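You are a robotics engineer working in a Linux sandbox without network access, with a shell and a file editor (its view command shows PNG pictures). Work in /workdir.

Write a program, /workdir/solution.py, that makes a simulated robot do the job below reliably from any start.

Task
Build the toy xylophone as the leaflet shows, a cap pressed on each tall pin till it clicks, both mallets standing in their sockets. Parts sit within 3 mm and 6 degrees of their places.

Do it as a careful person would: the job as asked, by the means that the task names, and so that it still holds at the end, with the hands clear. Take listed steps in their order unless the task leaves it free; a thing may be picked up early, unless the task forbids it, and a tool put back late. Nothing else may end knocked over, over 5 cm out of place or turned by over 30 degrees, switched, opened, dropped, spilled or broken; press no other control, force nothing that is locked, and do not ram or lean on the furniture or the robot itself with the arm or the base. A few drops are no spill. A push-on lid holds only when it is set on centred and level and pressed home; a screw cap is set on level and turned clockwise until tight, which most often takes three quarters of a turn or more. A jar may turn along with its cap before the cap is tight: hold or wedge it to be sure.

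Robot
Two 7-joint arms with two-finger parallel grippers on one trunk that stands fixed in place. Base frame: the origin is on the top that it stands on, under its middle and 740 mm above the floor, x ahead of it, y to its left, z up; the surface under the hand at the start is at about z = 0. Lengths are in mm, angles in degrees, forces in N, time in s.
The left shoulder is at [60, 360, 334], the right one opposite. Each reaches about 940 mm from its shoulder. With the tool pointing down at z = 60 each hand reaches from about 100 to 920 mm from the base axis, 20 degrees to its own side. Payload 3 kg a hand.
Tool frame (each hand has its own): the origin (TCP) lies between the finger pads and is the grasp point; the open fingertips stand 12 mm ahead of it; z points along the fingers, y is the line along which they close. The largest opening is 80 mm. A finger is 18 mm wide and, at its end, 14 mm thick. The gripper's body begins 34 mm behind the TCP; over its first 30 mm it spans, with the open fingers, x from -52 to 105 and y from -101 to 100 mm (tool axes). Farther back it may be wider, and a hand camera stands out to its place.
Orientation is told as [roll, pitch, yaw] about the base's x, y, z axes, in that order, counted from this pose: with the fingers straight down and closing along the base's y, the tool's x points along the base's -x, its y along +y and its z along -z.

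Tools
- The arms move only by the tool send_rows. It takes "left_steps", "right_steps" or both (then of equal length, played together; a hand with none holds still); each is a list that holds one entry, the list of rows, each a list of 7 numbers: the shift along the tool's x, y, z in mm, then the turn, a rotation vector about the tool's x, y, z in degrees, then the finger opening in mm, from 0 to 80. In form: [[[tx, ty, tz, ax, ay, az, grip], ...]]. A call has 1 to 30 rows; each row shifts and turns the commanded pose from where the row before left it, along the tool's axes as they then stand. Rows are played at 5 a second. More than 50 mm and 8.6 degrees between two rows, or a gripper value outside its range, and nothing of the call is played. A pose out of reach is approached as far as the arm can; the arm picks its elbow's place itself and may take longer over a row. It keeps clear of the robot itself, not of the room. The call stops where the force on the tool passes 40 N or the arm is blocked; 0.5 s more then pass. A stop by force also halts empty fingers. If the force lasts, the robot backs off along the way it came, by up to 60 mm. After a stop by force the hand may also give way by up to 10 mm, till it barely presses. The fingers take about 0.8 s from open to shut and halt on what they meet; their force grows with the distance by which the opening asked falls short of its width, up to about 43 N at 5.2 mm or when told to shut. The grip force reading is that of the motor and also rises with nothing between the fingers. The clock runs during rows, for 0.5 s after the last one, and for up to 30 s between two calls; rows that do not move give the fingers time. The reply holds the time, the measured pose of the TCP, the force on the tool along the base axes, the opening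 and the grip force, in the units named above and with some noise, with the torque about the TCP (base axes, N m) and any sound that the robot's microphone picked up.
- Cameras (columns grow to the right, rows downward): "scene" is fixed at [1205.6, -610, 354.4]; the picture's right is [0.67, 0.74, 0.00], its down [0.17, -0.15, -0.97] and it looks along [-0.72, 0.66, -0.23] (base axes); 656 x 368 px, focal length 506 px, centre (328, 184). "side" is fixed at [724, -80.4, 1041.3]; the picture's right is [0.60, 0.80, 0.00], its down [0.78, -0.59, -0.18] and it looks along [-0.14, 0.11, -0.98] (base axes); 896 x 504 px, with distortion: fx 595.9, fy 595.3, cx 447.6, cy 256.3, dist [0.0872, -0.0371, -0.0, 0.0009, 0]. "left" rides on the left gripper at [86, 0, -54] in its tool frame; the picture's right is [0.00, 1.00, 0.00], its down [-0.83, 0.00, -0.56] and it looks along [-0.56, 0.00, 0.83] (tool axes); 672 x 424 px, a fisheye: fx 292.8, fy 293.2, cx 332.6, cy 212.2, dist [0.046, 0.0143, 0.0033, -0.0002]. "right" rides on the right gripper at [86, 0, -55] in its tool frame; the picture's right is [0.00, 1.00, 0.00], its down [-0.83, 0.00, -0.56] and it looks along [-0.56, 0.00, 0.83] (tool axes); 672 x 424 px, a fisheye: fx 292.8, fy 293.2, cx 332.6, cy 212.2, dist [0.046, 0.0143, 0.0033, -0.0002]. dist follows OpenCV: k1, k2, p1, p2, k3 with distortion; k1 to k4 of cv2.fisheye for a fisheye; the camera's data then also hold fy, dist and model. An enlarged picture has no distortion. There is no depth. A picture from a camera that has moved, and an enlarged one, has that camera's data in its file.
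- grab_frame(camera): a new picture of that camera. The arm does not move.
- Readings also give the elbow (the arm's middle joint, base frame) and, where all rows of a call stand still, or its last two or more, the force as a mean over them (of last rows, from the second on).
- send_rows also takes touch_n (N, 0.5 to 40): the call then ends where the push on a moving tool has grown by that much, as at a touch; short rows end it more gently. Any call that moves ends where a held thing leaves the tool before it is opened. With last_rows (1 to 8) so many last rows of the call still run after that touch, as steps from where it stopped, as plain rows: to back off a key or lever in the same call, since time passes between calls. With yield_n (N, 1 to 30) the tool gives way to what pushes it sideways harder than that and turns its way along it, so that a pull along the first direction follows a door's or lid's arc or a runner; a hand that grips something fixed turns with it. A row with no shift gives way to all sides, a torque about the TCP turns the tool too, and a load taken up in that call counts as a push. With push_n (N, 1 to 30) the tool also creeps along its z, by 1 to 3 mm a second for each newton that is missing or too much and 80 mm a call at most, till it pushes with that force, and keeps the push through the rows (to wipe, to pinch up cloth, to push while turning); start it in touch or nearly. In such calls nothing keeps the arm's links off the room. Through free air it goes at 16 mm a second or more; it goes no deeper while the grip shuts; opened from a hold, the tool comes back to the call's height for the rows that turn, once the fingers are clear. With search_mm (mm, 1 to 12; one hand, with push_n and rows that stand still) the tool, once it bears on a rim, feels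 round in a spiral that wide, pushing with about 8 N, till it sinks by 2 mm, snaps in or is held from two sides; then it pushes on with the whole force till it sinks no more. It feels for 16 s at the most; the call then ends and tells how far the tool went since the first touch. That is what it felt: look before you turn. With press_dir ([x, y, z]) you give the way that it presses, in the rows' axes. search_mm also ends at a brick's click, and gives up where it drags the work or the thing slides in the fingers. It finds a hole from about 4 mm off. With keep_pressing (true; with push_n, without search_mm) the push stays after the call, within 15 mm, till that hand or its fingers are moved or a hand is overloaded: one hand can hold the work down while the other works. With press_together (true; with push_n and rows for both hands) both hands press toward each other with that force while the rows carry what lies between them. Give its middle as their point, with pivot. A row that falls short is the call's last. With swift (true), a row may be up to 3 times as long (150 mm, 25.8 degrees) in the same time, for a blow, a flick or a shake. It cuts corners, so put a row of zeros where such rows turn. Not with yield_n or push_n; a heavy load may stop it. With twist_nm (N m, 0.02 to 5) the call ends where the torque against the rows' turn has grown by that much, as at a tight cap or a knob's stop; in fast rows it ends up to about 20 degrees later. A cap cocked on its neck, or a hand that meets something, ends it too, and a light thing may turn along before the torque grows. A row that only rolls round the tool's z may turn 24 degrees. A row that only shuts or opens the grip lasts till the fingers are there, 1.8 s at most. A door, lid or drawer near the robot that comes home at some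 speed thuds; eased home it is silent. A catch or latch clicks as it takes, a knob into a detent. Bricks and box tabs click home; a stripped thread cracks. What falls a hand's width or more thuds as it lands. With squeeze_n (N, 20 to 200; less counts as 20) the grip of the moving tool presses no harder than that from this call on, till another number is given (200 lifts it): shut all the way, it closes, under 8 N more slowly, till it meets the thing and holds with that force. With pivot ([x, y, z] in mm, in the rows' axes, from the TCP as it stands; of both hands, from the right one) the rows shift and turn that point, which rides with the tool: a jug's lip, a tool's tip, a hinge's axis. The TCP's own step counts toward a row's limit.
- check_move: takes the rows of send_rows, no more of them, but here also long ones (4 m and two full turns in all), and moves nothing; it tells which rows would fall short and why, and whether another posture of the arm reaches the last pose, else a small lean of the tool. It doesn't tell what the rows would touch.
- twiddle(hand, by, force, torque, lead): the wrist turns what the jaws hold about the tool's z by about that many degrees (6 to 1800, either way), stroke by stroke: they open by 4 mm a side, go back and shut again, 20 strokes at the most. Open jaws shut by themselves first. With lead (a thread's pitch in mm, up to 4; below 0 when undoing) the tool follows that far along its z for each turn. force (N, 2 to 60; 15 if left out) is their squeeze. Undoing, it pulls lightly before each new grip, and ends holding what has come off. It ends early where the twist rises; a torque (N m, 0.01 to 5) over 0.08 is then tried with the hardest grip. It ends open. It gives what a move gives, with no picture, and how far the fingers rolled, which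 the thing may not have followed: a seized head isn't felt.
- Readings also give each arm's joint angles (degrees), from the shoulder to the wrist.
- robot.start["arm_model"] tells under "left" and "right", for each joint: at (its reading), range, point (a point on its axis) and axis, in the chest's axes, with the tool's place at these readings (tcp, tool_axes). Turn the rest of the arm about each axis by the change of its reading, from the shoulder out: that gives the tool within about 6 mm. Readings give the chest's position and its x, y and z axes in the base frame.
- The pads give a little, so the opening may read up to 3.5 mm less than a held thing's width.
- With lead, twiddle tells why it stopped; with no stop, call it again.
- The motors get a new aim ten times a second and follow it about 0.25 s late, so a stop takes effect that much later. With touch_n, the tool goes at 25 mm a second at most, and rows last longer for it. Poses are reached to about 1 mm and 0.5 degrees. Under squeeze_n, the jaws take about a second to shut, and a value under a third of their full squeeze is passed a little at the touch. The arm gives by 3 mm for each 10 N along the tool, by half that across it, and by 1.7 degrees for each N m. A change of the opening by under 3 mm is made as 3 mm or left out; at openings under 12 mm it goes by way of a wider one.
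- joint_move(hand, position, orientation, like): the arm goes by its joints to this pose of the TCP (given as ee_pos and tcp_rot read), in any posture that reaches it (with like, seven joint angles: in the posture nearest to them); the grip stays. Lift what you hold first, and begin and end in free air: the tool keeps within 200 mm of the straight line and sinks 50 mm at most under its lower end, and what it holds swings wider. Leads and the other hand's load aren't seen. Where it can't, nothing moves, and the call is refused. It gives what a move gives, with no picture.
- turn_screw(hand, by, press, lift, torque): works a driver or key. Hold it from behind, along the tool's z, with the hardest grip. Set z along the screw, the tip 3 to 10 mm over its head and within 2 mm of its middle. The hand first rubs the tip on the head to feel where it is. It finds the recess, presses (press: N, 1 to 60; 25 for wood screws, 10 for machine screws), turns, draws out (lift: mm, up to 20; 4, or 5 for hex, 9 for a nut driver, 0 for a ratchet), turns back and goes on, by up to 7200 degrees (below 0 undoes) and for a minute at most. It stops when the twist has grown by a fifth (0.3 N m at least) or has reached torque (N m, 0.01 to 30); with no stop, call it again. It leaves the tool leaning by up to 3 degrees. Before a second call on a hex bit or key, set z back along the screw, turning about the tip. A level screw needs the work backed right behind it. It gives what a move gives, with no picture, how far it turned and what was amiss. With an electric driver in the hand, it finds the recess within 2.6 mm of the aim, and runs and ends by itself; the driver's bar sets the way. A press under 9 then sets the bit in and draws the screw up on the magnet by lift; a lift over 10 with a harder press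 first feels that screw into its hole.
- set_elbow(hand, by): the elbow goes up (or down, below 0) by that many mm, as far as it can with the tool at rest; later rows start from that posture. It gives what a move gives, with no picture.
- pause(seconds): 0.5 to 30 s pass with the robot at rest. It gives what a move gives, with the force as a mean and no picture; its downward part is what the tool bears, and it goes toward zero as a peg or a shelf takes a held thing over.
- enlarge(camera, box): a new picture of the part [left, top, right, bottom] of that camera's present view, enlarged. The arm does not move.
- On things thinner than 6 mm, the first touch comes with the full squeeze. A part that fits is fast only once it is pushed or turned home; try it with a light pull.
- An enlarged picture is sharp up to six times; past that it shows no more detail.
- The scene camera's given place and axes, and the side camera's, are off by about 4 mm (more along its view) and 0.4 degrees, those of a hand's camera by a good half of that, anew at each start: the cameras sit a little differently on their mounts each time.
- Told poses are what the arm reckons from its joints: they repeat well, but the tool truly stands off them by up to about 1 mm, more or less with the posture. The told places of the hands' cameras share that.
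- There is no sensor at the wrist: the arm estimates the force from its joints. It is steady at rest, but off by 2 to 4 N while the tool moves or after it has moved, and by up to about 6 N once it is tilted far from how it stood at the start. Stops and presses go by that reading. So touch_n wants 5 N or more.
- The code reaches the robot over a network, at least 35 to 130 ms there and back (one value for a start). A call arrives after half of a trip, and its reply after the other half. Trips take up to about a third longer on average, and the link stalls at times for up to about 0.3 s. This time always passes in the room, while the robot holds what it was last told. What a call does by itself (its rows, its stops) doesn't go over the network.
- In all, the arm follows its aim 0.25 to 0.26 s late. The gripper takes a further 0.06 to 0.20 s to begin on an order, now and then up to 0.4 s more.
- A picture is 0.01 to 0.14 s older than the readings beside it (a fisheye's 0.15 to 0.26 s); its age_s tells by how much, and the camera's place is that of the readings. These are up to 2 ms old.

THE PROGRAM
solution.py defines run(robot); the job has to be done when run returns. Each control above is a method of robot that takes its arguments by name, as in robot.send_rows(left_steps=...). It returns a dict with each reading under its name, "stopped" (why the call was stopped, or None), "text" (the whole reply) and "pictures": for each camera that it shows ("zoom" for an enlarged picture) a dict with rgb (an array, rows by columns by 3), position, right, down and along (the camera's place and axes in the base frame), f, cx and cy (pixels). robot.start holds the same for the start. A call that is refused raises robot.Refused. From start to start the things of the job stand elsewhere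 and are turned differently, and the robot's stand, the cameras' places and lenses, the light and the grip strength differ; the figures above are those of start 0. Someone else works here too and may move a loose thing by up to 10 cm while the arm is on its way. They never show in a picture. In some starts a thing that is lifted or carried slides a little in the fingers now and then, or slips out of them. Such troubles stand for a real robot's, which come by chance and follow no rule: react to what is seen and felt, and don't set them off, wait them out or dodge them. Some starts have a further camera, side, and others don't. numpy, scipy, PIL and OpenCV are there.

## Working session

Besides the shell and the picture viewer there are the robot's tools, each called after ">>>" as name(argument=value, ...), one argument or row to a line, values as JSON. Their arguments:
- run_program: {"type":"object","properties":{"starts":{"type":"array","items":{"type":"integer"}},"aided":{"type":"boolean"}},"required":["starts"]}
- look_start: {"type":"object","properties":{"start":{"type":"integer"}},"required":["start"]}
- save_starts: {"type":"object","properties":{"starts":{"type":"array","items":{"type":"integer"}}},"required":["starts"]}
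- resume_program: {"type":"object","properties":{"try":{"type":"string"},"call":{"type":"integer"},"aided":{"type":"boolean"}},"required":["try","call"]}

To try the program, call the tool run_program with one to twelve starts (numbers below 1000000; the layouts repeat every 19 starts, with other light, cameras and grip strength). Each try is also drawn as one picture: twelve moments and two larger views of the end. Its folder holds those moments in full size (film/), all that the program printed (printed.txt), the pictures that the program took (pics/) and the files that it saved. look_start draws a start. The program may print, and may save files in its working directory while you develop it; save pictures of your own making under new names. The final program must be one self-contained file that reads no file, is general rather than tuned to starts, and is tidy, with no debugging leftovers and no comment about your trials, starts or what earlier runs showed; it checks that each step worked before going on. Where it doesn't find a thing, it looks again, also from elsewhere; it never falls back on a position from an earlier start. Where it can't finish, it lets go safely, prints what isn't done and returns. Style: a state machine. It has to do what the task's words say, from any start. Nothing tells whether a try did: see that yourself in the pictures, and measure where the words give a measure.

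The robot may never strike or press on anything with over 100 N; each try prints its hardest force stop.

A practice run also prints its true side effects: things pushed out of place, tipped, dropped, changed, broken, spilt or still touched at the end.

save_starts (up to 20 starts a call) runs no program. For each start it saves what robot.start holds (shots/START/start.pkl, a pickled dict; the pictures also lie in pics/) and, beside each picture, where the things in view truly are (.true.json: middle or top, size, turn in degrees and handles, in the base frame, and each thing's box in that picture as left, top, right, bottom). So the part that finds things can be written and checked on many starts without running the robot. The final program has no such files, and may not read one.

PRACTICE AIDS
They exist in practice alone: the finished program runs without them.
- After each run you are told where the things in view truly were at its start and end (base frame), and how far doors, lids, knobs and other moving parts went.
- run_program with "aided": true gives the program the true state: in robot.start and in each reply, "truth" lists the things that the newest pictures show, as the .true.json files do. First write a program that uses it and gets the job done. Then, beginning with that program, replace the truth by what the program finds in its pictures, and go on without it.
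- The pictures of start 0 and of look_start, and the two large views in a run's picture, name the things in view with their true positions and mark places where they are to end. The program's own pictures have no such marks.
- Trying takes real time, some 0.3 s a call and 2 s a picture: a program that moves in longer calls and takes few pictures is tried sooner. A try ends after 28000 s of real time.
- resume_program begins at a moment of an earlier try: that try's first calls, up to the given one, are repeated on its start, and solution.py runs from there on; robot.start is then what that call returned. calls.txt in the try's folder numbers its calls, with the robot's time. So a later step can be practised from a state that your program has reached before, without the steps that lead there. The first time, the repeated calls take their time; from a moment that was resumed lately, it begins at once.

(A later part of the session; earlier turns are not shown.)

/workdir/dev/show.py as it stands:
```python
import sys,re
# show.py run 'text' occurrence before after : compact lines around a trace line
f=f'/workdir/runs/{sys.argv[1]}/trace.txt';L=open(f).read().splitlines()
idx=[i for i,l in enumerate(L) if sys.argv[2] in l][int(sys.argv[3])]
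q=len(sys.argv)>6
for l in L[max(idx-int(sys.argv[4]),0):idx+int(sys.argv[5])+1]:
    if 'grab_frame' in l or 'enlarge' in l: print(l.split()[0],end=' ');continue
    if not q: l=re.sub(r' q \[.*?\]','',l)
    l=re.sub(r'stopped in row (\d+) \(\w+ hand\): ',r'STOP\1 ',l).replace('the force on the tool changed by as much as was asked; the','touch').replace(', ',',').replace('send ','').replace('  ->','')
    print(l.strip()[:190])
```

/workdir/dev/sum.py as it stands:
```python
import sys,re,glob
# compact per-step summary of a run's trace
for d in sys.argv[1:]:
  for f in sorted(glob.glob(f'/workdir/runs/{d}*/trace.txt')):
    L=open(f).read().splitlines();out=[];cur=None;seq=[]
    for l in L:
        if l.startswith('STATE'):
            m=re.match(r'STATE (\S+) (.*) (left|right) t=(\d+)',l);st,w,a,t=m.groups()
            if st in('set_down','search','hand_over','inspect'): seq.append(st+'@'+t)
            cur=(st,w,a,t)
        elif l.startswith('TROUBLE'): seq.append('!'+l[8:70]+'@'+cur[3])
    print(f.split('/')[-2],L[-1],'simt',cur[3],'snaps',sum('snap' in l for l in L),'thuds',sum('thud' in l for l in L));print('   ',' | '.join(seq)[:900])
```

>>> run_program(
  starts=[76,67,68,70,71,72,74,98,83,84,92,94],
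)

```text
start 76: the program ran to its end; ended at 855 s after 689 calls; force stops 0; side effects: none; picture: runs/032_start76/film.png
truly, at the start (base frame, mm): xylophone frame middle [539.0, -184.0, 26.0], turned -153.0 degrees; red xylophone bar middle [450.0, 190.0, 5.0], turned -90.0 degrees; orange xylophone bar middle [450.0, 150.0, 5.0], turned -90.0 degrees; yellow xylophone bar middle [460.0, 110.0, 5.0], turned -90.0 degrees; green xylophone bar middle [460.0, 70.0, 5.0], turned -90.0 degrees; teal xylophone bar middle [618.0, 283.0, 5.0], turned -88.0 degrees; blue xylophone bar middle [605.0, 230.0, 5.0], turned -90.0 degrees; purple xylophone bar middle [605.0, 190.0, 5.0], turned -90.0 degrees; pink xylophone bar middle [585.0, 150.0, 5.0], turned -90.0 degrees; xylophone mallet middle [451.0, 230.0, 10.0], turned -90.0 degrees; xylophone mallet middle [437.0, 289.0, 10.0], turned -96.0 degrees; pin cap middle [650.0, 65.0, 8.0], turned -160.0 degrees; pin cap middle [665.0, -2.0, 8.0], turned -17.0 degrees; pin cap middle [575.0, -5.0, 8.0], turned -44.0 degrees; pin cap middle [561.0, 76.0, 8.0], turned -152.0 degrees; pin cap middle [600.0, 51.0, 8.0], turned 104.0 degrees
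truly, at the end (base frame, mm): xylophone frame middle [538.0, -184.0, 26.0], turned -153.0 degrees; red xylophone bar middle [654.0, -126.0, 35.0], turned 27.0 degrees; orange xylophone bar middle [621.0, -143.0, 35.0], turned -153.0 degrees; yellow xylophone bar middle [588.0, -159.0, 35.0], turned -153.0 degrees; green xylophone bar middle [555.0, -176.0, 35.0], turned -153.0 degrees; teal xylophone bar middle [521.0, -193.0, 35.0], turned -153.0 degrees; blue xylophone bar middle [489.0, -209.0, 35.0], turned -154.0 degrees; purple xylophone bar middle [456.0, -226.0, 35.0], turned -153.0 degrees; pink xylophone bar middle [423.0, -243.0, 35.0], turned -153.0 degrees; xylophone mallet middle [495.0, -287.0, 86.0], turned 12.0 degrees; xylophone mallet middle [455.0, -307.0, 86.0], turned -3.0 degrees; pin cap middle [436.0, -269.0, 49.0], turned -177.0 degrees; pin cap middle [638.0, -177.0, 49.0], turned -39.0 degrees; pin cap middle [604.0, -192.0, 49.0], turned -69.0 degrees; pin cap middle [503.0, -238.0, 49.0], turned -177.0 degrees; pin cap middle [537.0, -223.0, 49.0], turned 86.0 degrees

start 67: the program ran to its end; ended at 889 s after 738 calls; force stops 0; side effects: none; picture: runs/032_start67/film.png
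truly, at the start (base frame, mm): xylophone frame middle [542.0, -98.0, 26.0], turned 90.0 degrees; red xylophone bar middle [450.0, 240.0, 5.0], turned -90.0 degrees; orange xylophone bar middle [450.0, 200.0, 5.0], turned -90.0 degrees; yellow xylophone bar middle [460.0, 160.0, 5.0], turned -90.0 degrees; green xylophone bar middle [458.0, 107.0, 5.0], turned -83.0 degrees; teal xylophone bar middle [625.0, 340.0, 5.0], turned -97.0 degrees; blue xylophone bar middle [645.0, 286.0, 5.0], turned -89.0 degrees; purple xylophone bar middle [605.0, 240.0, 5.0], turned -90.0 degrees; pink xylophone bar middle [585.0, 200.0, 5.0], turned -90.0 degrees; xylophone mallet middle [451.0, 280.0, 10.0], turned -90.0 degrees; xylophone mallet middle [437.0, 333.0, 10.0], turned -86.0 degrees; pin cap middle [666.0, 118.0, 8.0], turned 171.0 degrees; pin cap middle [555.0, 170.0, 8.0], turned -90.0 degrees; pin cap middle [619.0, 112.0, 8.0], turned -82.0 degrees; pin cap middle [625.0, 170.0, 8.0], turned -90.0 degrees; pin cap middle [556.0, 125.0, 8.0], turned -104.0 degrees
truly, at the end (base frame, mm): xylophone frame middle [541.0, -97.0, 26.0], turned 90.0 degrees; red xylophone bar middle [541.0, -226.0, 35.0], turned -90.0 degrees; orange xylophone bar middle [541.0, -189.0, 35.0], turned -90.0 degrees; yellow xylophone bar middle [541.0, -152.0, 35.0], turned -89.0 degrees; green xylophone bar middle [541.0, -115.0, 35.0], turned -90.0 degrees; teal xylophone bar middle [540.0, -78.0, 35.0], turned -90.0 degrees; blue xylophone bar middle [540.0, -41.0, 35.0], turned -91.0 degrees; purple xylophone bar middle [542.0, -4.0, 35.0], turned 90.0 degrees; pink xylophone bar middle [542.0, 33.0, 35.0], turned -90.0 degrees; xylophone mallet middle [469.0, -11.0, 86.0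], turned 45.0 degrees; xylophone mallet middle [469.0, 33.0, 86.0], turned 46.0 degrees; pin cap middle [504.0, -152.0, 49.0], turned -174.0 degrees; pin cap middle [511.0, -4.0, 49.0], turned -105.0 degrees; pin cap middle [499.0, -226.0, 49.0], turned -112.0 degrees; pin cap middle [512.0, 33.0, 49.0], turned -104.0 degrees; pin cap middle [507.0, -78.0, 49.0], turned -120.0 degrees
Trouble: the teal bar does not lie between the fingers as it should

start 68: the program ran to its end; ended at 1063 s after 846 calls; force stops 0; side effects: none; picture: runs/032_start68/film.png
truly, at the start (base frame, mm): xylophone frame middle [531.0, -202.0, 26.0], turned 10.0 degrees; red xylophone bar middle [450.0, 140.0, 5.0], turned -90.0 degrees; orange xylophone bar middle [450.0, 100.0, 5.0], turned -90.0 degrees; yellow xylophone bar middle [460.0, 60.0, 5.0], turned -90.0 degrees; green xylophone bar middle [454.0, 15.0, 5.0], turned -90.0 degrees; teal xylophone bar middle [657.0, 220.0, 5.0], turned -90.0 degrees; blue xylophone bar middle [605.0, 180.0, 5.0], turned -90.0 degrees; purple xylophone bar middle [605.0, 140.0, 5.0], turned -90.0 degrees; pink xylophone bar middle [585.0, 100.0, 5.0], turned -90.0 degrees; xylophone mallet middle [451.0, 180.0, 10.0], turned -90.0 degrees; xylophone mallet middle [487.0, 240.0, 10.0], turned -94.0 degrees; pin cap middle [654.0, -13.0, 8.0], turned -87.0 degrees; pin cap middle [645.0, 34.0, 8.0], turned -153.0 degrees; pin cap middle [559.0, 38.0, 8.0], turned -68.0 degrees; pin cap middle [603.0, 60.0, 8.0], turned -96.0 degrees; pin cap middle [677.0, 92.0, 8.0], turned -58.0 degrees
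truly, at the end (base frame, mm): xylophone frame middle [530.0, -201.0, 26.0], turned 10.0 degrees; red xylophone bar middle [403.0, -224.0, 35.0], turned -170.0 degrees; orange xylophone bar middle [439.0, -218.0, 35.0], turned -170.0 degrees; yellow xylophone bar middle [475.0, -211.0, 35.0], turned -169.0 degrees; green xylophone bar middle [511.0, -204.0, 35.0], turned -169.0 degrees; teal xylophone bar middle [548.0, -198.0, 35.0], turned 10.0 degrees; blue xylophone bar middle [584.0, -191.0, 35.0], turned 10.0 degrees; purple xylophone bar middle [620.0, -185.0, 35.0], turned 10.0 degrees; pink xylophone bar middle [657.0, -178.0, 35.0], turned -170.0 degrees; xylophone mallet middle [600.0, -115.0, 86.0], turned 130.0 degrees; xylophone mallet middle [645.0, -107.0, 86.0], turned -119.0 degrees; pin cap middle [505.0, -169.0, 49.0], turned -102.0 degrees; pin cap middle [542.0, -165.0, 49.0], turned -149.0 degrees; pin cap middle [432.0, -179.0, 49.0], turned -117.0 degrees; pin cap middle [579.0, -160.0, 49.0], turned -114.0 degrees; pin cap middle [652.0, -149.0, 49.0], turned -74.0 degrees
Trouble: no hand gets at the blue bar
Trouble: the mallet did not stay in its place
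Trouble: the mallet is no longer in the left hand
Trouble: the mallet did not stay in its place

start 70: the program ran to its end; ended at 811 s after 690 calls; force stops 0; side effects: none; picture: runs/032_start70/film.png
truly, at the start (base frame, mm): xylophone frame middle [551.0, -40.0, 26.0], turned 9.0 degrees; red xylophone bar middle [450.0, 240.0, 5.0], turned -90.0 degrees; orange xylophone bar middle [450.0, 200.0, 5.0], turned -90.0 degrees; yellow xylophone bar middle [460.0, 160.0, 5.0], turned -90.0 degrees; green xylophone bar middle [460.0, 120.0, 5.0], turned -90.0 degrees; teal xylophone bar middle [610.0, 334.0, 5.0], turned -105.0 degrees; blue xylophone bar middle [605.0, 280.0, 5.0], turned -90.0 degrees; purple xylophone bar middle [605.0, 240.0, 5.0], turned -90.0 degrees; pink xylophone bar middle [585.0, 200.0, 5.0], turned -90.0 degrees; xylophone mallet middle [451.0, 280.0, 10.0], turned -90.0 degrees; xylophone mallet middle [448.0, 339.0, 10.0], turned -94.0 degrees; pin cap middle [675.0, 170.0, 8.0], turned -90.0 degrees; pin cap middle [591.0, 155.0, 8.0], turned 31.0 degrees; pin cap middle [637.0, 137.0, 8.0], turned -59.0 degrees; pin cap middle [596.0, 115.0, 8.0], turned -105.0 degrees; pin cap middle [675.0, 210.0, 8.0], turned -90.0 degrees
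truly, at the end (base frame, mm): xylophone frame middle [545.0, -40.0, 26.0], turned 10.0 degrees; red xylophone bar middle [417.0, -62.0, 35.0], turned -170.0 degrees; orange xylophone bar middle [454.0, -56.0, 35.0], turned -170.0 degrees; yellow xylophone bar middle [490.0, -49.0, 35.0], turned -170.0 degrees; green xylophone bar middle [527.0, -43.0, 35.0], turned -170.0 degrees; teal xylophone bar middle [563.0, -36.0, 35.0], turned -170.0 degrees; blue xylophone bar middle [600.0, -30.0, 35.0], turned -170.0 degrees; purple xylophone bar middle [636.0, -24.0, 35.0], turned -170.0 degrees; pink xylophone bar middle [673.0, -18.0, 35.0], turned -170.0 degrees; xylophone mallet middle [616.0, 46.0, 86.0], turned 40.0 degrees; xylophone mallet middle [660.0, 54.0, 86.0], turned 25.0 degrees; pin cap middle [630.0, 6.0, 49.0], turned -104.0 degrees; pin cap middle [520.0, -8.0, 49.0], turned 12.0 degrees; pin cap middle [557.0, -3.0, 49.0], turned -79.0 degrees; pin cap middle [410.0, -22.0, 49.0], turned -116.0 degrees; pin cap middle [667.0, 12.0, 49.0], turned -103.0 degrees

start 71: the program ran to its end; ended at 886 s after 760 calls; force stops 0; side effects: none; picture: runs/032_start71/film.png
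truly, at the start (base frame, mm): xylophone frame middle [535.0, -109.0, 26.0], turned 94.0 degrees; red xylophone bar middle [450.0, 240.0, 5.0], turned -90.0 degrees; orange xylophone bar middle [450.0, 200.0, 5.0], turned -90.0 degrees; yellow xylophone bar middle [460.0, 160.0, 5.0], turned -90.0 degrees; green xylophone bar middle [427.0, 88.0, 5.0], turned -88.0 degrees; teal xylophone bar middle [616.0, 342.0, 5.0], turned -81.0 degrees; blue xylophone bar middle [607.0, 290.0, 5.0], turned -90.0 degrees; purple xylophone bar middle [605.0, 240.0, 5.0], turned -90.0 degrees; pink xylophone bar middle [585.0, 200.0, 5.0], turned -90.0 degrees; xylophone mallet middle [451.0, 280.0, 10.0], turned -90.0 degrees; xylophone mallet middle [461.0, 339.0, 10.0], turned -95.0 degrees; pin cap middle [575.0, 136.0, 8.0], turned -39.0 degrees; pin cap middle [555.0, 170.0, 8.0], turned -90.0 degrees; pin cap middle [614.0, 124.0, 8.0], turned 2.0 degrees; pin cap middle [604.0, 83.0, 8.0], turned 148.0 degrees; pin cap middle [675.0, 210.0, 8.0], turned -90.0 degrees
truly, at the end (base frame, mm): xylophone frame middle [534.0, -109.0, 26.0], turned 94.0 degrees; red xylophone bar middle [542.0, -237.0, 35.0], turned -86.0 degrees; orange xylophone bar middle [540.0, -201.0, 35.0], turned -86.0 degrees; yellow xylophone bar middle [537.0, -164.0, 35.0], turned -86.0 degrees; green xylophone bar middle [535.0, -127.0, 35.0], turned -86.0 degrees; teal xylophone bar middle [533.0, -90.0, 35.0], turned 94.0 degrees; blue xylophone bar middle [530.0, -53.0, 35.0], turned 94.0 degrees; purple xylophone bar middle [528.0, -17.0, 35.0], turned -86.0 degrees; pink xylophone bar middle [525.0, 21.0, 35.0], turned -86.0 degrees; xylophone mallet middle [456.0, -28.0, 86.0], turned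 33.0 degrees; xylophone mallet middle [456.0, 16.0, 86.0], turned 48.0 degrees; pin cap middle [499.0, -129.0, 49.0], turned -51.0 degrees; pin cap middle [499.0, -92.0, 49.0], turned -93.0 degrees; pin cap middle [498.0, -18.0, 49.0], turned -19.0 degrees; pin cap middle [501.0, -203.0, 49.0], turned 147.0 degrees; pin cap middle [498.0, -55.0, 49.0], turned -125.0 degrees

start 72: the program ran to its end; ended at 889 s after 718 calls; force stops 0; side effects: none; picture: runs/032_start72/film.png
truly, at the start (base frame, mm): xylophone frame middle [536.0, -234.0, 26.0], turned -6.0 degrees; red xylophone bar middle [450.0, 140.0, 5.0], turned -90.0 degrees; orange xylophone bar middle [450.0, 100.0, 5.0], turned -90.0 degrees; yellow xylophone bar middle [460.0, 60.0, 5.0], turned -90.0 degrees; green xylophone bar middle [453.0, 12.0, 5.0], turned -96.0 degrees; teal xylophone bar middle [641.0, 237.0, 5.0], turned -80.0 degrees; blue xylophone bar middle [612.0, 186.0, 5.0], turned -89.0 degrees; purple xylophone bar middle [605.0, 140.0, 5.0], turned -90.0 degrees; pink xylophone bar middle [585.0, 100.0, 5.0], turned -90.0 degrees; xylophone mallet middle [451.0, 180.0, 10.0], turned -90.0 degrees; xylophone mallet middle [483.0, 238.0, 10.0], turned -85.0 degrees; pin cap middle [670.0, 47.0, 8.0], turned 26.0 degrees; pin cap middle [661.0, 81.0, 8.0], turned -82.0 degrees; pin cap middle [594.0, -22.0, 8.0], turned -104.0 degrees; pin cap middle [553.0, -12.0, 8.0], turned -124.0 degrees; pin cap middle [627.0, 30.0, 8.0], turned -178.0 degrees
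truly, at the end (base frame, mm): xylophone frame middle [536.0, -235.0, 26.0], turned -6.0 degrees; red xylophone bar middle [406.0, -223.0, 35.0], turned 174.0 degrees; orange xylophone bar middle [444.0, -226.0, 35.0], turned 174.0 degrees; yellow xylophone bar middle [481.0, -230.0, 35.0], turned 175.0 degrees; green xylophone bar middle [517.0, -234.0, 35.0], turned -6.0 degrees; teal xylophone bar middle [554.0, -237.0, 35.0], turned 174.0 degrees; blue xylophone bar middle [591.0, -241.0, 35.0], turned -6.0 degrees; purple xylophone bar middle [628.0, -245.0, 35.0], turned 174.0 degrees; pink xylophone bar middle [665.0, -247.0, 35.0], turned 174.0 degrees; xylophone mallet middle [627.0, -172.0, 86.0], turned 9.0 degrees; xylophone mallet middle [672.0, -176.0, 86.0], turned 10.0 degrees; pin cap middle [631.0, -214.0, 49.0], turned 3.0 degrees; pin cap middle [667.0, -219.0, 49.0], turned -103.0 degrees; pin cap middle [521.0, -198.0, 49.0], turned -110.0 degrees; pin cap middle [484.0, -193.0, 49.0], turned -132.0 degrees; pin cap middle [594.0, -209.0, 49.0], turned 161.0 degrees
Trouble: the orange bar does not lie between the fingers as it should

start 74: the program ran to its end; ended at 819 s after 726 calls; force stops 0; side effects: none; picture: runs/032_start74/film.png
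truly, at the start (base frame, mm): xylophone frame middle [525.0, -109.0, 26.0], turned 8.0 degrees; red xylophone bar middle [450.0, 240.0, 5.0], turned -90.0 degrees; orange xylophone bar middle [450.0, 200.0, 5.0], turned -90.0 degrees; yellow xylophone bar middle [460.0, 160.0, 5.0], turned -90.0 degrees; green xylophone bar middle [460.0, 120.0, 5.0], turned -90.0 degrees; teal xylophone bar middle [635.0, 334.0, 5.0], turned -94.0 degrees; blue xylophone bar middle [644.0, 287.0, 5.0], turned -93.0 degrees; purple xylophone bar middle [605.0, 240.0, 5.0], turned -90.0 degrees; pink xylophone bar middle [585.0, 200.0, 5.0], turned -90.0 degrees; xylophone mallet middle [451.0, 280.0, 10.0], turned -90.0 degrees; xylophone mallet middle [461.0, 335.0, 10.0], turned -88.0 degrees; pin cap middle [575.0, 129.0, 8.0], turned -116.0 degrees; pin cap middle [551.0, 170.0, 8.0], turned -87.0 degrees; pin cap middle [658.0, 51.0, 8.0], turned -11.0 degrees; pin cap middle [607.0, 168.0, 8.0], turned -106.0 degrees; pin cap middle [571.0, 81.0, 8.0], turned -27.0 degrees
truly, at the end (base frame, mm): xylophone frame middle [523.0, -109.0, 26.0], turned 8.0 degrees; red xylophone bar middle [395.0, -128.0, 35.0], turned -172.0 degrees; orange xylophone bar middle [431.0, -123.0, 35.0], turned -171.0 degrees; yellow xylophone bar middle [468.0, -117.0, 35.0], turned -172.0 degrees; green xylophone bar middle [504.0, -111.0, 35.0], turned -172.0 degrees; teal xylophone bar middle [541.0, -106.0, 35.0], turned -171.0 degrees; blue xylophone bar middle [578.0, -101.0, 35.0], turned -171.0 degrees; purple xylophone bar middle [614.0, -95.0, 35.0], turned -171.0 degrees; pink xylophone bar middle [651.0, -90.0, 35.0], turned -171.0 degrees; xylophone mallet middle [596.0,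 -25.0, 86.0], turned 24.0 degrees; xylophone mallet middle [641.0, -18.0, 86.0], turned 24.0 degrees; pin cap middle [462.0, -81.0, 49.0], turned -135.0 degrees; pin cap middle [499.0, -76.0, 49.0], turned -119.0 degrees; pin cap middle [389.0, -87.0, 49.0], turned -133.0 degrees; pin cap middle [536.0, -73.0, 49.0], turned -119.0 degrees; pin cap middle [426.0, -84.0, 49.0], turned -42.0 degrees
Trouble: the cap and its seat do not keep still

start 98: the program ran to its end; ended at 1175 s after 975 calls; force stops 0; side effects: none; picture: runs/032_start98/film.png
truly, at the start (base frame, mm): xylophone frame middle [466.0, -35.0, 26.0], turned -4.0 degrees; red xylophone bar middle [148.0, 134.0, 5.0], turned -45.0 degrees; orange xylophone bar middle [177.0, 106.0, 5.0], turned -45.0 degrees; yellow xylophone bar middle [212.0, 85.0, 5.0], turned -45.0 degrees; green xylophone bar middle [240.0, 57.0, 5.0], turned -45.0 degrees; teal xylophone bar middle [185.0, 318.0, 5.0], turned -53.0 degrees; blue xylophone bar middle [238.0, 295.0, 5.0], turned -44.0 degrees; purple xylophone bar middle [258.0, 244.0, 5.0], turned -45.0 degrees; pink xylophone bar middle [272.0, 202.0, 5.0], turned -45.0 degrees; xylophone mallet middle [121.0, 163.0, 10.0], turned -45.0 degrees; xylophone mallet middle [56.0, 180.0, 10.0], turned -57.0 degrees; pin cap middle [352.0, 242.0, 8.0], turned -49.0 degrees; pin cap middle [329.0, 120.0, 8.0], turned 141.0 degrees; pin cap middle [384.0, 214.0, 8.0], turned -38.0 degrees; pin cap middle [288.0, 146.0, 8.0], turned 125.0 degrees; pin cap middle [355.0, 169.0, 8.0], turned -61.0 degrees
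truly, at the end (base frame, mm): xylophone frame middle [466.0, -34.0, 26.0], turned -4.0 degrees; red xylophone bar middle [337.0, -25.0, 35.0], turned -4.0 degrees; orange xylophone bar middle [374.0, -27.0, 35.0], turned -4.0 degrees; yellow xylophone bar middle [410.0, -30.0, 35.0], turned -4.0 degrees; green xylophone bar middle [448.0, -33.0, 35.0], turned -5.0 degrees; teal xylophone bar middle [484.0, -35.0, 35.0], turned 176.0 degrees; blue xylophone bar middle [521.0, -39.0, 35.0], turned -3.0 degrees; purple xylophone bar middle [558.0, -41.0, 35.0], turned -4.0 degrees; pink xylophone bar middle [595.0, -43.0, 35.0], turned -4.0 degrees; xylophone mallet middle [556.0, 32.0, 86.0], turned 146.0 degrees; xylophone mallet middle [601.0, 28.0, 86.0], turned 24.0 degrees; pin cap middle [561.0, -11.0, 49.0], turned -53.0 degrees; pin cap middle [340.0, 17.0, 49.0], turned 138.0 degrees; pin cap middle [450.0, 3.0, 49.0], turned -57.0 degrees; pin cap middle [377.0, 12.0, 49.0], turned 104.0 degrees; pin cap middle [413.0, 7.0, 49.0], turned -65.0 degrees

start 83: the program ran to its end; ended at 949 s after 861 calls; force stops 0; side effects: none; picture: runs/032_start83/film.png
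truly, at the start (base frame, mm): xylophone frame middle [457.0, -69.0, 26.0], turned 134.0 degrees; red xylophone bar middle [149.0, 134.0, 5.0], turned -45.0 degrees; orange xylophone bar middle [177.0, 106.0, 5.0], turned -45.0 degrees; yellow xylophone bar middle [212.0, 85.0, 5.0], turned -45.0 degrees; green xylophone bar middle [247.0, 34.0, 5.0], turned -32.0 degrees; teal xylophone bar middle [207.0, 333.0, 5.0], turned -41.0 degrees; blue xylophone bar middle [262.0, 312.0, 5.0], turned -50.0 degrees; purple xylophone bar middle [258.0, 244.0, 5.0], turned -45.0 degrees; pink xylophone bar middle [272.0, 201.0, 5.0], turned -45.0 degrees; xylophone mallet middle [121.0, 163.0, 10.0], turned -45.0 degrees; xylophone mallet middle [68.0, 196.0, 10.0], turned -49.0 degrees; pin cap middle [390.0, 218.0, 8.0], turned 108.0 degrees; pin cap middle [370.0, 129.0, 8.0], turned 167.0 degrees; pin cap middle [335.0, 152.0, 8.0], turned -59.0 degrees; pin cap middle [347.0, 195.0, 8.0], turned -180.0 degrees; pin cap middle [419.0, 143.0, 8.0], turned 146.0 degrees
truly, at the end (base frame, mm): xylophone frame middle [457.0, -70.0, 26.0], turned 134.0 degrees; red xylophone bar middle [547.0, -163.0, 35.0], turned -46.0 degrees; orange xylophone bar middle [521.0, -136.0, 35.0], turned -46.0 degrees; yellow xylophone bar middle [495.0, -110.0, 35.0], turned -46.0 degrees; green xylophone bar middle [469.0, -84.0, 35.0], turned -46.0 degrees; teal xylophone bar middle [444.0, -57.0, 35.0], turned 134.0 degrees; blue xylophone bar middle [418.0, -30.0, 35.0], turned -45.0 degrees; purple xylophone bar middle [392.0, -4.0, 35.0], turned -46.0 degrees; pink xylophone bar middle [367.0, 23.0, 35.0], turned -47.0 degrees; xylophone mallet middle [346.0, -59.0, 86.0],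 turned 134.0 degrees; xylophone mallet middle [314.0, -26.0, 86.0], turned 133.0 degrees; pin cap middle [371.0, -24.0, 49.0], turned 97.0 degrees; pin cap middle [517.0, -192.0, 49.0], turned 128.0 degrees; pin cap middle [444.0, -108.0, 49.0], turned -89.0 degrees; pin cap middle [419.0, -80.0, 49.0], turned 156.0 degrees; pin cap middle [493.0, -163.0, 49.0], turned 112.0 degrees

start 84: the program ran to its end; ended at 956 s after 797 calls; force stops 0; side effects: none; picture: runs/032_start84/film.png
truly, at the start (base frame, mm): xylophone frame middle [499.0, -52.0, 26.0], turned 138.0 degrees; red xylophone bar middle [149.0, 134.0, 5.0], turned -45.0 degrees; orange xylophone bar middle [177.0, 106.0, 5.0], turned -45.0 degrees; yellow xylophone bar middle [214.0, 88.0, 5.0], turned -46.0 degrees; green xylophone bar middle [233.0, 37.0, 5.0], turned -41.0 degrees; teal xylophone bar middle [313.0, 313.0, 5.0], turned 48.0 degrees; blue xylophone bar middle [230.0, 272.0, 5.0], turned -45.0 degrees; purple xylophone bar middle [258.0, 244.0, 5.0], turned -45.0 degrees; pink xylophone bar middle [292.0, 208.0, 5.0], turned -46.0 degrees; xylophone mallet middle [121.0, 163.0, 10.0], turned -45.0 degrees; xylophone mallet middle [69.0, 189.0, 10.0], turned -44.0 degrees; pin cap middle [409.0, 126.0, 8.0], turned 29.0 degrees; pin cap middle [410.0, 188.0, 8.0], turned 137.0 degrees; pin cap middle [339.0, 110.0, 8.0], turned 84.0 degrees; pin cap middle [444.0, 160.0, 8.0], turned -159.0 degrees; pin cap middle [378.0, 210.0, 8.0], turned 145.0 degrees
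truly, at the end (base frame, mm): xylophone frame middle [498.0, -52.0, 26.0], turned 138.0 degrees; red xylophone bar middle [594.0, -139.0, 35.0], turned -42.0 degrees; orange xylophone bar middle [567.0, -114.0, 35.0], turned -43.0 degrees; yellow xylophone bar middle [540.0, -89.0, 35.0], turned -42.0 degrees; green xylophone bar middle [512.0, -65.0, 35.0], turned -42.0 degrees; teal xylophone bar middle [485.0, -40.0, 35.0], turned -42.0 degrees; blue xylophone bar middle [457.0, -16.0, 35.0], turned -42.0 degrees; purple xylophone bar middle [430.0, 10.0, 35.0], turned -42.0 degrees; pink xylophone bar middle [402.0, 35.0, 35.0], turned -42.0 degrees; xylophone mallet middle [387.0, -49.0, 86.0], turned 123.0 degrees; xylophone mallet middle [353.0, -19.0, 86.0], turned 123.0 degrees; pin cap middle [567.0, -169.0, 49.0], turned 10.0 degrees; pin cap middle [488.0, -91.0, 49.0], turned 113.0 degrees; pin cap middle [436.0, -39.0, 49.0], turned 71.0 degrees; pin cap middle [541.0, -143.0, 49.0], turned 145.0 degrees; pin cap middle [409.0, -13.0, 49.0], turned 133.0 degrees
Trouble: the green bar stands on a pin

start 92: the program ran to its end; ended at 964 s after 783 calls; force stops 0; side effects: none; picture: runs/032_start92/film.png
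truly, at the start (base frame, mm): xylophone frame middle [476.0, -55.0, 26.0], turned 133.0 degrees; red xylophone bar middle [149.0, 134.0, 5.0], turned -45.0 degrees; orange xylophone bar middle [177.0, 106.0, 5.0], turned -45.0 degrees; yellow xylophone bar middle [212.0, 85.0, 5.0], turned -45.0 degrees; green xylophone bar middle [249.0, 53.0, 5.0], turned -44.0 degrees; teal xylophone bar middle [216.0, 326.0, 5.0], turned -41.0 degrees; blue xylophone bar middle [230.0, 272.0, 5.0], turned -45.0 degrees; purple xylophone bar middle [258.0, 244.0, 5.0], turned -45.0 degrees; pink xylophone bar middle [272.0, 201.0, 5.0], turned -45.0 degrees; xylophone mallet middle [121.0, 163.0, 10.0], turned -45.0 degrees; xylophone mallet middle [52.0, 157.0, 10.0], turned -48.0 degrees; pin cap middle [325.0, 166.0, 8.0], turned 131.0 degrees; pin cap middle [354.0, 127.0, 8.0], turned -67.0 degrees; pin cap middle [341.0, 261.0, 8.0], turned 116.0 degrees; pin cap middle [370.0, 178.0, 8.0], turned -9.0 degrees; pin cap middle [411.0, 195.0, 8.0], turned 87.0 degrees
truly, at the end (base frame, mm): xylophone frame middle [475.0, -55.0, 26.0], turned 132.0 degrees; red xylophone bar middle [562.0, -151.0, 35.0], turned -48.0 degrees; orange xylophone bar middle [537.0, -124.0, 35.0], turned -47.0 degrees; yellow xylophone bar middle [512.0, -96.0, 35.0], turned -47.0 degrees; green xylophone bar middle [487.0, -69.0, 35.0], turned -47.0 degrees; teal xylophone bar middle [463.0, -41.0, 35.0], turned -47.0 degrees; blue xylophone bar middle [437.0, -15.0, 35.0], turned -48.0 degrees; purple xylophone bar middle [412.0, 13.0, 35.0], turned -48.0 degrees; pink xylophone bar middle [387.0, 40.0, 35.0], turned -48.0 degrees; xylophone mallet middle [333.0, -8.0, 86.0], turned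 133.0 degrees; xylophone mallet middle [364.0, -41.0, 86.0], turned 133.0 degrees; pin cap middle [437.0, -64.0, 49.0], turned 110.0 degrees; pin cap middle [532.0, -179.0, 49.0], turned -84.0 degrees; pin cap middle [366.0, 20.0, 49.0], turned 111.0 degrees; pin cap middle [508.0, -150.0, 49.0], turned -70.0 degrees; pin cap middle [485.0, -121.0, 49.0], turned 64.0 degrees
Trouble: the cap does not lie between the fingers as it should

start 94: the program ran to its end; ended at 972 s after 959 calls; force stops 0; side effects: none; picture: runs/032_start94/film.png
truly, at the start (base frame, mm): xylophone frame middle [512.0, -41.0, 26.0], turned -174.0 degrees; red xylophone bar middle [149.0, 134.0, 5.0], turned -45.0 degrees; orange xylophone bar middle [177.0, 106.0, 5.0], turned -45.0 degrees; yellow xylophone bar middle [212.0, 85.0, 5.0], turned -45.0 degrees; green xylophone bar middle [240.0, 57.0, 5.0], turned -45.0 degrees; teal xylophone bar middle [224.0, 348.0, 5.0], turned -44.0 degrees; blue xylophone bar middle [234.0, 287.0, 5.0], turned -47.0 degrees; purple xylophone bar middle [258.0, 244.0, 5.0], turned -45.0 degrees; pink xylophone bar middle [272.0, 201.0, 5.0], turned -45.0 degrees; xylophone mallet middle [121.0, 163.0, 10.0], turned -45.0 degrees; xylophone mallet middle [106.0, 238.0, 10.0], turned -38.0 degrees; pin cap middle [352.0, 147.0, 8.0], turned 105.0 degrees; pin cap middle [417.0, 186.0, 8.0], turned -114.0 degrees; pin cap middle [386.0, 106.0, 8.0], turned 150.0 degrees; pin cap middle [330.0, 252.0, 8.0], turned -57.0 degrees; pin cap middle [301.0, 153.0, 8.0], turned -178.0 degrees
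truly, at the end (base frame, mm): xylophone frame middle [512.0, -42.0, 26.0], turned -174.0 degrees; red xylophone bar middle [640.0, -28.0, 35.0], turned 7.0 degrees; orange xylophone bar middle [604.0, -32.0, 35.0], turned -174.0 degrees; yellow xylophone bar middle [567.0, -36.0, 35.0], turned -173.0 degrees; green xylophone bar middle [530.0, -41.0, 35.0], turned 6.0 degrees; teal xylophone bar middle [493.0, -45.0, 35.0], turned 6.0 degrees; blue xylophone bar middle [457.0, -49.0, 35.0], turned -173.0 degrees; purple xylophone bar middle [420.0, -53.0, 35.0], turned 6.0 degrees; pink xylophone bar middle [383.0, -57.0, 35.0], turned 6.0 degrees; xylophone mallet middle [435.0, -123.0, 86.0], turned 127.0 degrees; xylophone mallet middle [391.0, -128.0, 86.0], turned 142.0 degrees; pin cap middle [497.0, -78.0, 49.0], turned 78.0 degrees; pin cap middle [534.0, -76.0, 49.0], turned -139.0 degrees; pin cap middle [608.0, -71.0, 49.0], turned 96.0 degrees; pin cap middle [386.0, -86.0, 49.0], turned -80.0 degrees; pin cap middle [460.0, -80.0, 49.0], turned 143.0 degrees
```

```bash
cd /workdir; python3 dev/sum.py 032 | cut -c1-420; python3 dev/show.py 032_start68 'TROUBLE the mallet did not stay' 0 42 60 | grep -v "fit track_frame" | cut -c1-170
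```

```text
032_start67 END real 1799 cpu 123 done 18 troubles 1 simt 881 snaps 8 thuds 0
    !the teal bar does not lie between the fingers as it should@244 | hand_over@772 | hand_over@836 | inspect@877
032_start68 END real 2109 cpu 148 done 18 troubles 4 simt 1055 snaps 8 thuds 0
    !no hand gets at the blue bar@251 | search@254 | hand_over@748 | hand_over@811 | !the mallet did not stay in its place@855 | !the mallet is no longer in the left hand@896 | !the mallet did not stay in its place@911 | set_down@972 | hand_over@1011 | inspect@1052
032_start70 END real 1694 cpu 109 done 18 troubles 0 simt 804 snaps 8 thuds 0
    hand_over@692 | hand_over@758 | inspect@798
032_start71 END real 1843 cpu 117 done 18 troubles 0 simt 878 snaps 8 thuds 0
    hand_over@776 | hand_over@837 | inspect@874
032_start72 END real 1816 cpu 124 done 18 troubles 1 simt 882 snaps 8 thuds 0
    !the orange bar does not lie between the fingers as it should@111 | hand_over@772 | hand_over@837 | inspect@874
032_start74 END real 1783 cpu 120 done 18 troubles 1 simt 812 snaps 8 thuds 0
    !the cap and its seat do not keep still@400 | hand_over@707 | hand_over@765 | inspect@803
032_start76 END real 1760 cpu 120 done 18 troubles 0 simt 848 snaps 8 thuds 0
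    hand_over@744 | hand_over@808 | inspect@846
032_start83 END real 1940 cpu 132 done 18 troubles 0 simt 942 snaps 8 thuds 0
    set_down@234 | hand_over@794 | set_down@862 | hand_over@897 | inspect@938
032_start84 END real 1888 cpu 136 done 18 troubles 1 simt 948 snaps 8 thuds 0
    !the green bar stands on a pin@220 | hand_over@804 | set_down@868 | hand_over@898 | inspect@944
032_start92 END real 1955 cpu 137 done 18 troubles 1 simt 957 snaps 8 thuds 0
    !the cap does not lie between the fingers as it should@502 | hand_over@834 | hand_over@908 | inspect@953
032_start94 END real 1957 cpu 120 done 18 troubles 0 simt 963 snaps 8 thuds 0
    set_down@274 | hand_over@799 | set_down@871 | hand_over@914 | inspect@963
032_start98 END real 2219 cpu 132 done 18 troubles 0 simt 1168 snaps 8 thuds 0
    set_down@306 | hand_over@999 | set_down@1077 | hand_over@1125 | inspect@1162
fit find_in_hand [644.9,-107.7,184.7] y-163.4 t87.2 d [0.14,0.26,0.01] [0.0,1.1,2.6] n153 s0.44 f0.94 b0.73
fit find_in_hand [644.1,-106.8,185.4] y-97.6 t88.1 d [-0.86,0.09,0.96] [0.0,-2.1,1.1] n147 s0.69 f0.94 b0.61
fit find_in_hand [644.6,-107.6,184.9] y13.0 t88.3 d [-0.39,-0.2,0.03] [-0.0,-2.3,-3.5] n137 s0.56 f0.95 b0.66
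fit find_in_hand [644.3,-107.1,185.2] y-145.2 t88.8 d [-0.55,0.21,0.53] [0.0,-2.7,3.3] n149 s0.70 f0.96 b0.71
fit find_in_hand [644.6,-107.5,184.9] y16.1 t87.5 d [-0.43,-0.36,0.09] [-0.0,-1.6,-6.5] n133 s0.74 f0.95 b0.77
fit find_in_hand [644.3,-106.2,185.2] y-122.7 t86.4 d [-0.6,-0.02,1.42] [0.0,-0.2,-2.3] n148 s0.37 f0.94 b0.43
fit find_in_hand [644.4,-107.6,185.1] y16.6 t87.5 d [-0.7,-0.4,0.05] [0.0,-1.7,-2.2] n129 s0.71 f0.95 b0.67
fit find_in_hand [644.4,-106.3,185.1] y-138.7 t85.9 d [-0.45,0.05,1.24] [0.0,0.4,1.6] n151 s0.40 f0.95 b0.53
fit find_in_hand [644.4,-107.7,185.1] y17.5 t86.9 d [-0.75,-0.62,0.0] [0.0,-1.2,-2.2] n113 s0.60 f0.94 b0.65
fit find_in_hand [644.5,-105.9,185.1] y-140.2 t85.3 d [-0.45,0.04,1.61] [0.0,1.1,-0.2] n154 s0.40 f0.94 b0.39
#677 r 2 [646.4,-106.4,181.4] [-0.9,11.5,24.1] w 25.2 F [-0.4,-0.7,-0.9]
#678 r 2 [647.2,-106.9,178.3] [-0.6,11.0,24.2] w 25.2 F [-0.9,-1.0,-0.6]
#679 r 2 [645.3,-107.0,177.3] [-1.1,10.8,24.0] w 25.2 F [-0.7,-0.5,0.0]
#680 r 2 [647.3,-106.2,176.6] [-0.9,11.5,24.1] w 25.2 F [-2.0,-2.4,-1.2]
#681 r 2 [645.7,-106.5,177.5] [-0.6,11.0,24.1] w 25.2 F [-2.1,-1.6,-0.3]
#682 r 2 [646.4,-107.3,177.1] [-1.1,10.8,24.1] w 25.2 F [-0.7,-1.0,-0.1]
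#683 r 11 {'touch_n': 7} -> [645.9,-106.4,146.2] [-1.1,11.5,24.1] w 25.2 F [-1.3,-2.8,1.7]
#684 r 2 [646.1,-106.7,145.1] [-0.8,11.1,24.2] w 42.2 F [-2.1,-2.3,0.8]
#685 r 3 [646.1,-106.5,160.2] [-0.8,11.1,24.2] w 42.2 F [-0.2,-2.1,-1.2]
#686 r 3 [646.1,-106.2,205.5] [-0.8,11.1,24.2] w 42.2 F [-2.8,0.8,-0.9]
STATE check_seat a mallet in socket 2 right t=855 cpu=130
fit offsets [643.4,-107.2,145.2] y9.9 t90.0 d [0.81,0.81,-1.4] [0.0,0.0,0.0] n60 s0.08 f0.00 b0.09
#689 r 11 [530.5,-202.0,240.1] [-0.5,0.0,-41.2] w 79.9 F [0.8,0.1,1.3]
fit offsets [644.6,-109.4,144.9] y10.1 t90.0 d [1.07,-1.57,-0.8] [0.0,0.0,0.0] n60 s0.25 f0.00 b0.25
#692 r 8 [529.0,-200.9,240.5] [0.1,0.1,8.9] w 79.9 F [0.2,-1.7,0.5]
fit offsets [645.7,-108.0,145.8] y9.8 t90.0 d [0.21,0.29,-0.06] [0.0,0.0,0.0] n49 s0.31 f0.00 b0.28
#695 r 8 [528.8,-201.3,240.0] [-0.1,-0.3,58.7] w 79.9 F [-0.9,-0.9,-0.2]
fit offsets [648.3,-109.3,148.3] y9.8 t90.0 d [-2.33,-1.34,2.58] [0.0,0.0,0.0] n59 s0.29 f0.00 b0.28
#698 r 8 [529.7,-201.4,239.8] [0.1,0.1,108.6] w 79.9 F [-0.5,-1.0,-0.8]
fit offsets [644.8,-108.3,145.5] y9.9 t90.0 d [0.45,-0.08,-0.37] [0.0,0.0,0.0] n61 s0.08 f0.00 b0.08
TROUBLE the mallet did not stay in its place
STATE recover a mallet in socket 2 right t=867 cpu=131
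#700 r 2 [529.7,-201.5,239.7] [0.1,0.1,108.5] w 50.0 F [-0.6,-1.2,-0.6]
#701 STATE choose a mallet in socket 2 right t=869 cpu=131
way right cost 0.0 [646.3,-106.7,148.0] y-155.8 t11.2 open 36.0 grip [-2.5,-0.4,-0.0] y90.5 t89.9
STATE search_fallen a mallet in socket 2 right t=869 cpu=131
#703 r 20 [645.7,-106.7,220.2] [0.0,0.2,-36.9] w 79.9 F [-1.3,-1.0,0.4]
#704 #706 r 8 [645.6,-108.0,220.9] [-0.1,0.0,13.7] w 79.9 F [0.1,1.4,1.0]
#707 #709 r 8 [645.7,-107.2,220.4] [-0.2,0.1,63.3] w 79.9 F [-0.6,0.7,1.0]
#710 #712 r 8 [646.0,-107.6,218.7] [0.0,-0.1,113.2] w 79.9 F [-1.4,-0.2,-0.9]
LOOSE [] 1
STATE choose a mallet in socket 2 right t=881 cpu=133
#715 r 19 [380.4,-620.3,449.8] [0.0,0.0,-30.0] w 79.9 F [-0.8,-0.4,0.6]
#717 l 21 [620.0,-59.1,105.0] [-0.2,-16.8,-92.4] w 49.6 F [-2.5,2.6,-0.4]
#718 set_ l 0 {'hand': 'left','by': 150} -> [620.0,-58.9,105.0] [-0.2,-16.8,-92.4] w 49.6 F [-0.8,3.0,-1.0]
way left cost 29.2 [618.7,-58.2,17.9] y87.4 t16.6 open 24.0 grip [50.0,0.0,6.9] y180.0 t20.0
STATE aim a mallet in socket 2 left t=894 cpu=133
#719 #721 l 2 [621.4,-58.9,103.0] [0.1,-16.4,-91.4] w 49.6 F [-1.8,2.6,0.1]
way left cost 27.0 [620.8,-58.2,17.9] y88.4 t16.6 open 24.0 grip [50.0,0.0,6.9] y180.0 t20.0
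STATE grasp a mallet in socket 2 left t=896 cpu=134
#722 l 4 [620.6,-58.2,45.9] [0.1,-17.0,-92.0] w 23.7 F [-3.2,2.9,0.8]
#723 fit grasp [622.3,-7.3,14.0] y-90.6 t3.4 d [-0.63,0.09,0.0] [0.0,0.0,1.0] n179 s0.68 f1.00 b0.75
#724 l 2 [622.1,-57.6,36.4] [0.0,-16.3,-90.4] w 23.7 F [-1.7,2.0,-2.0]
#725 l 2 [621.0,-57.9,32.4] [0.1,-16.9,-90.5] w 23.7 F [-1.7,2.7,-0.3]
#726 l 2 [622.6,-57.4,32.6] [0.1,-16.8,-90.5] w 23.7 F [-3.2,2.7,-0.9]
#727 l 2 [621.3,-57.1,32.2] [0.1,-16.1,-90.5] w 23.7 F [-0.1,1.2,-1.4]
#728 l 2 [622.3,-57.7,31.5] [-0.3,-16.5,-90.9] w 23.7 F [-0.5,2.5,-0.5]
#729 l 2 [621.4,-58.5,32.1] [0.2,-16.9,-90.5] w 23.7 F [-1.8,2.7,-3.0]
#730 l 5 {'touch_n': 7} -> [622.2,-57.3,17.8] [0.2,-16.9,-90.5] w 23.7 F [-0.6,2.4,1.4]
#731 l 2 [622.1,-57.3,17.7] [0.5,-16.5,-90.6] w 10.7 F [-0.8,2.0,0.1]
#732 l 3 [622.4,-57.4,32.0] [0.2,-16.5,-90.6] w 10.7 F [-1.5,3.4,-4.5]
#733 l 3 [621.9,-57.6,88.1] [0.2,-16.6,-90.5] w 0.0 F [-0.9,2.8,-1.5] STOP3 the held thing left the tool; the commanded pose is now the measured one
TROUBLE the mallet is no longer in the left hand
STATE recover a mallet in socket 2 left t=910 cpu=134
#734 l 2 [621.9,-57.6,88.1] [0.2,-16.6,-90.5] w 0.0 F [-0.8,2.7,-1.4]
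STATE check_seat a mallet in socket 2 left t=911 cpu=134
fit offsets [643.6,-108.7,146.0] y10.2 t90.0 d [0.0,0.0,0.0] [0.0,0.0,0.0] n0 s0.00 f0.00 b0.00
#737 l 11 [469.1,-131.6,240.1] [-0.1,0.0,-140.0] w 79.9 F [-0.6,1.2,-0.6]
```

```bash
cd /workdir; ls; ls src dev; wc -l src/*; cat dev/mk.sh
```

```text
dev
pics
runs
shots
solution.py
src
start0
v
dev:
base.py
cam.py
capstat.py
col.py
data.py
dbg.py
drop.py
e.py
ed.py
fit1.py
fit_raw.pkl
fit_zoom.pkl
jumps.py
lay.py
lay2.py
main.py
mk.sh
mont.py
o1.py
o2.py
o3.py
o4.py
o5.py
o6.py
res.py
show.py
slips.py
sum.py
t1.py
t10.py
t11.py
t12.py
t13.py
t14.py
t15.py
t16.py
t17.py
t18.py
t19.py
t2.py
t20.py
t21.py
t3.py
t30.py
t31.py
t32.py
t33.py
t34.py
t35.py
t36.py
t37.py
t38.py
t4.py
t40.py
t41.py
t42.py
t43.py
t44.py
t45.py
t46.py
t47.py
t48.py
t49.py
t5.py
t50.py
t51.py
t52.py
t53.py
t54.py
t55.py
t6.py
t7.py
t8.py
t9.py
trace.py
x1.py
x2.py
x3.py
x4.py
x5.py
x6.py
x7.py
x8.py
x8b.py
xbase.py

src:
a_geometry.py
b_kit.py
c_vision.py
d_parts.py
e_scene.py
f_arm.py
g_plan.py
h_builder.py
  128 src/a_geometry.py
  119 src/b_kit.py
  293 src/c_vision.py
  302 src/d_parts.py
  169 src/e_scene.py
  176 src/f_arm.py
  235 src/g_plan.py
  560 src/h_builder.py
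 1982 total
#!/bin/bash
cd /workdir; cat src/*.py > dev/main.py
if [ "$1" = final ]; then cp dev/main.py solution.py; else cat dev/main.py dev/trace.py > solution.py; fi
python3 -c "import sys;sys.path.insert(0,'dev');import main"
```

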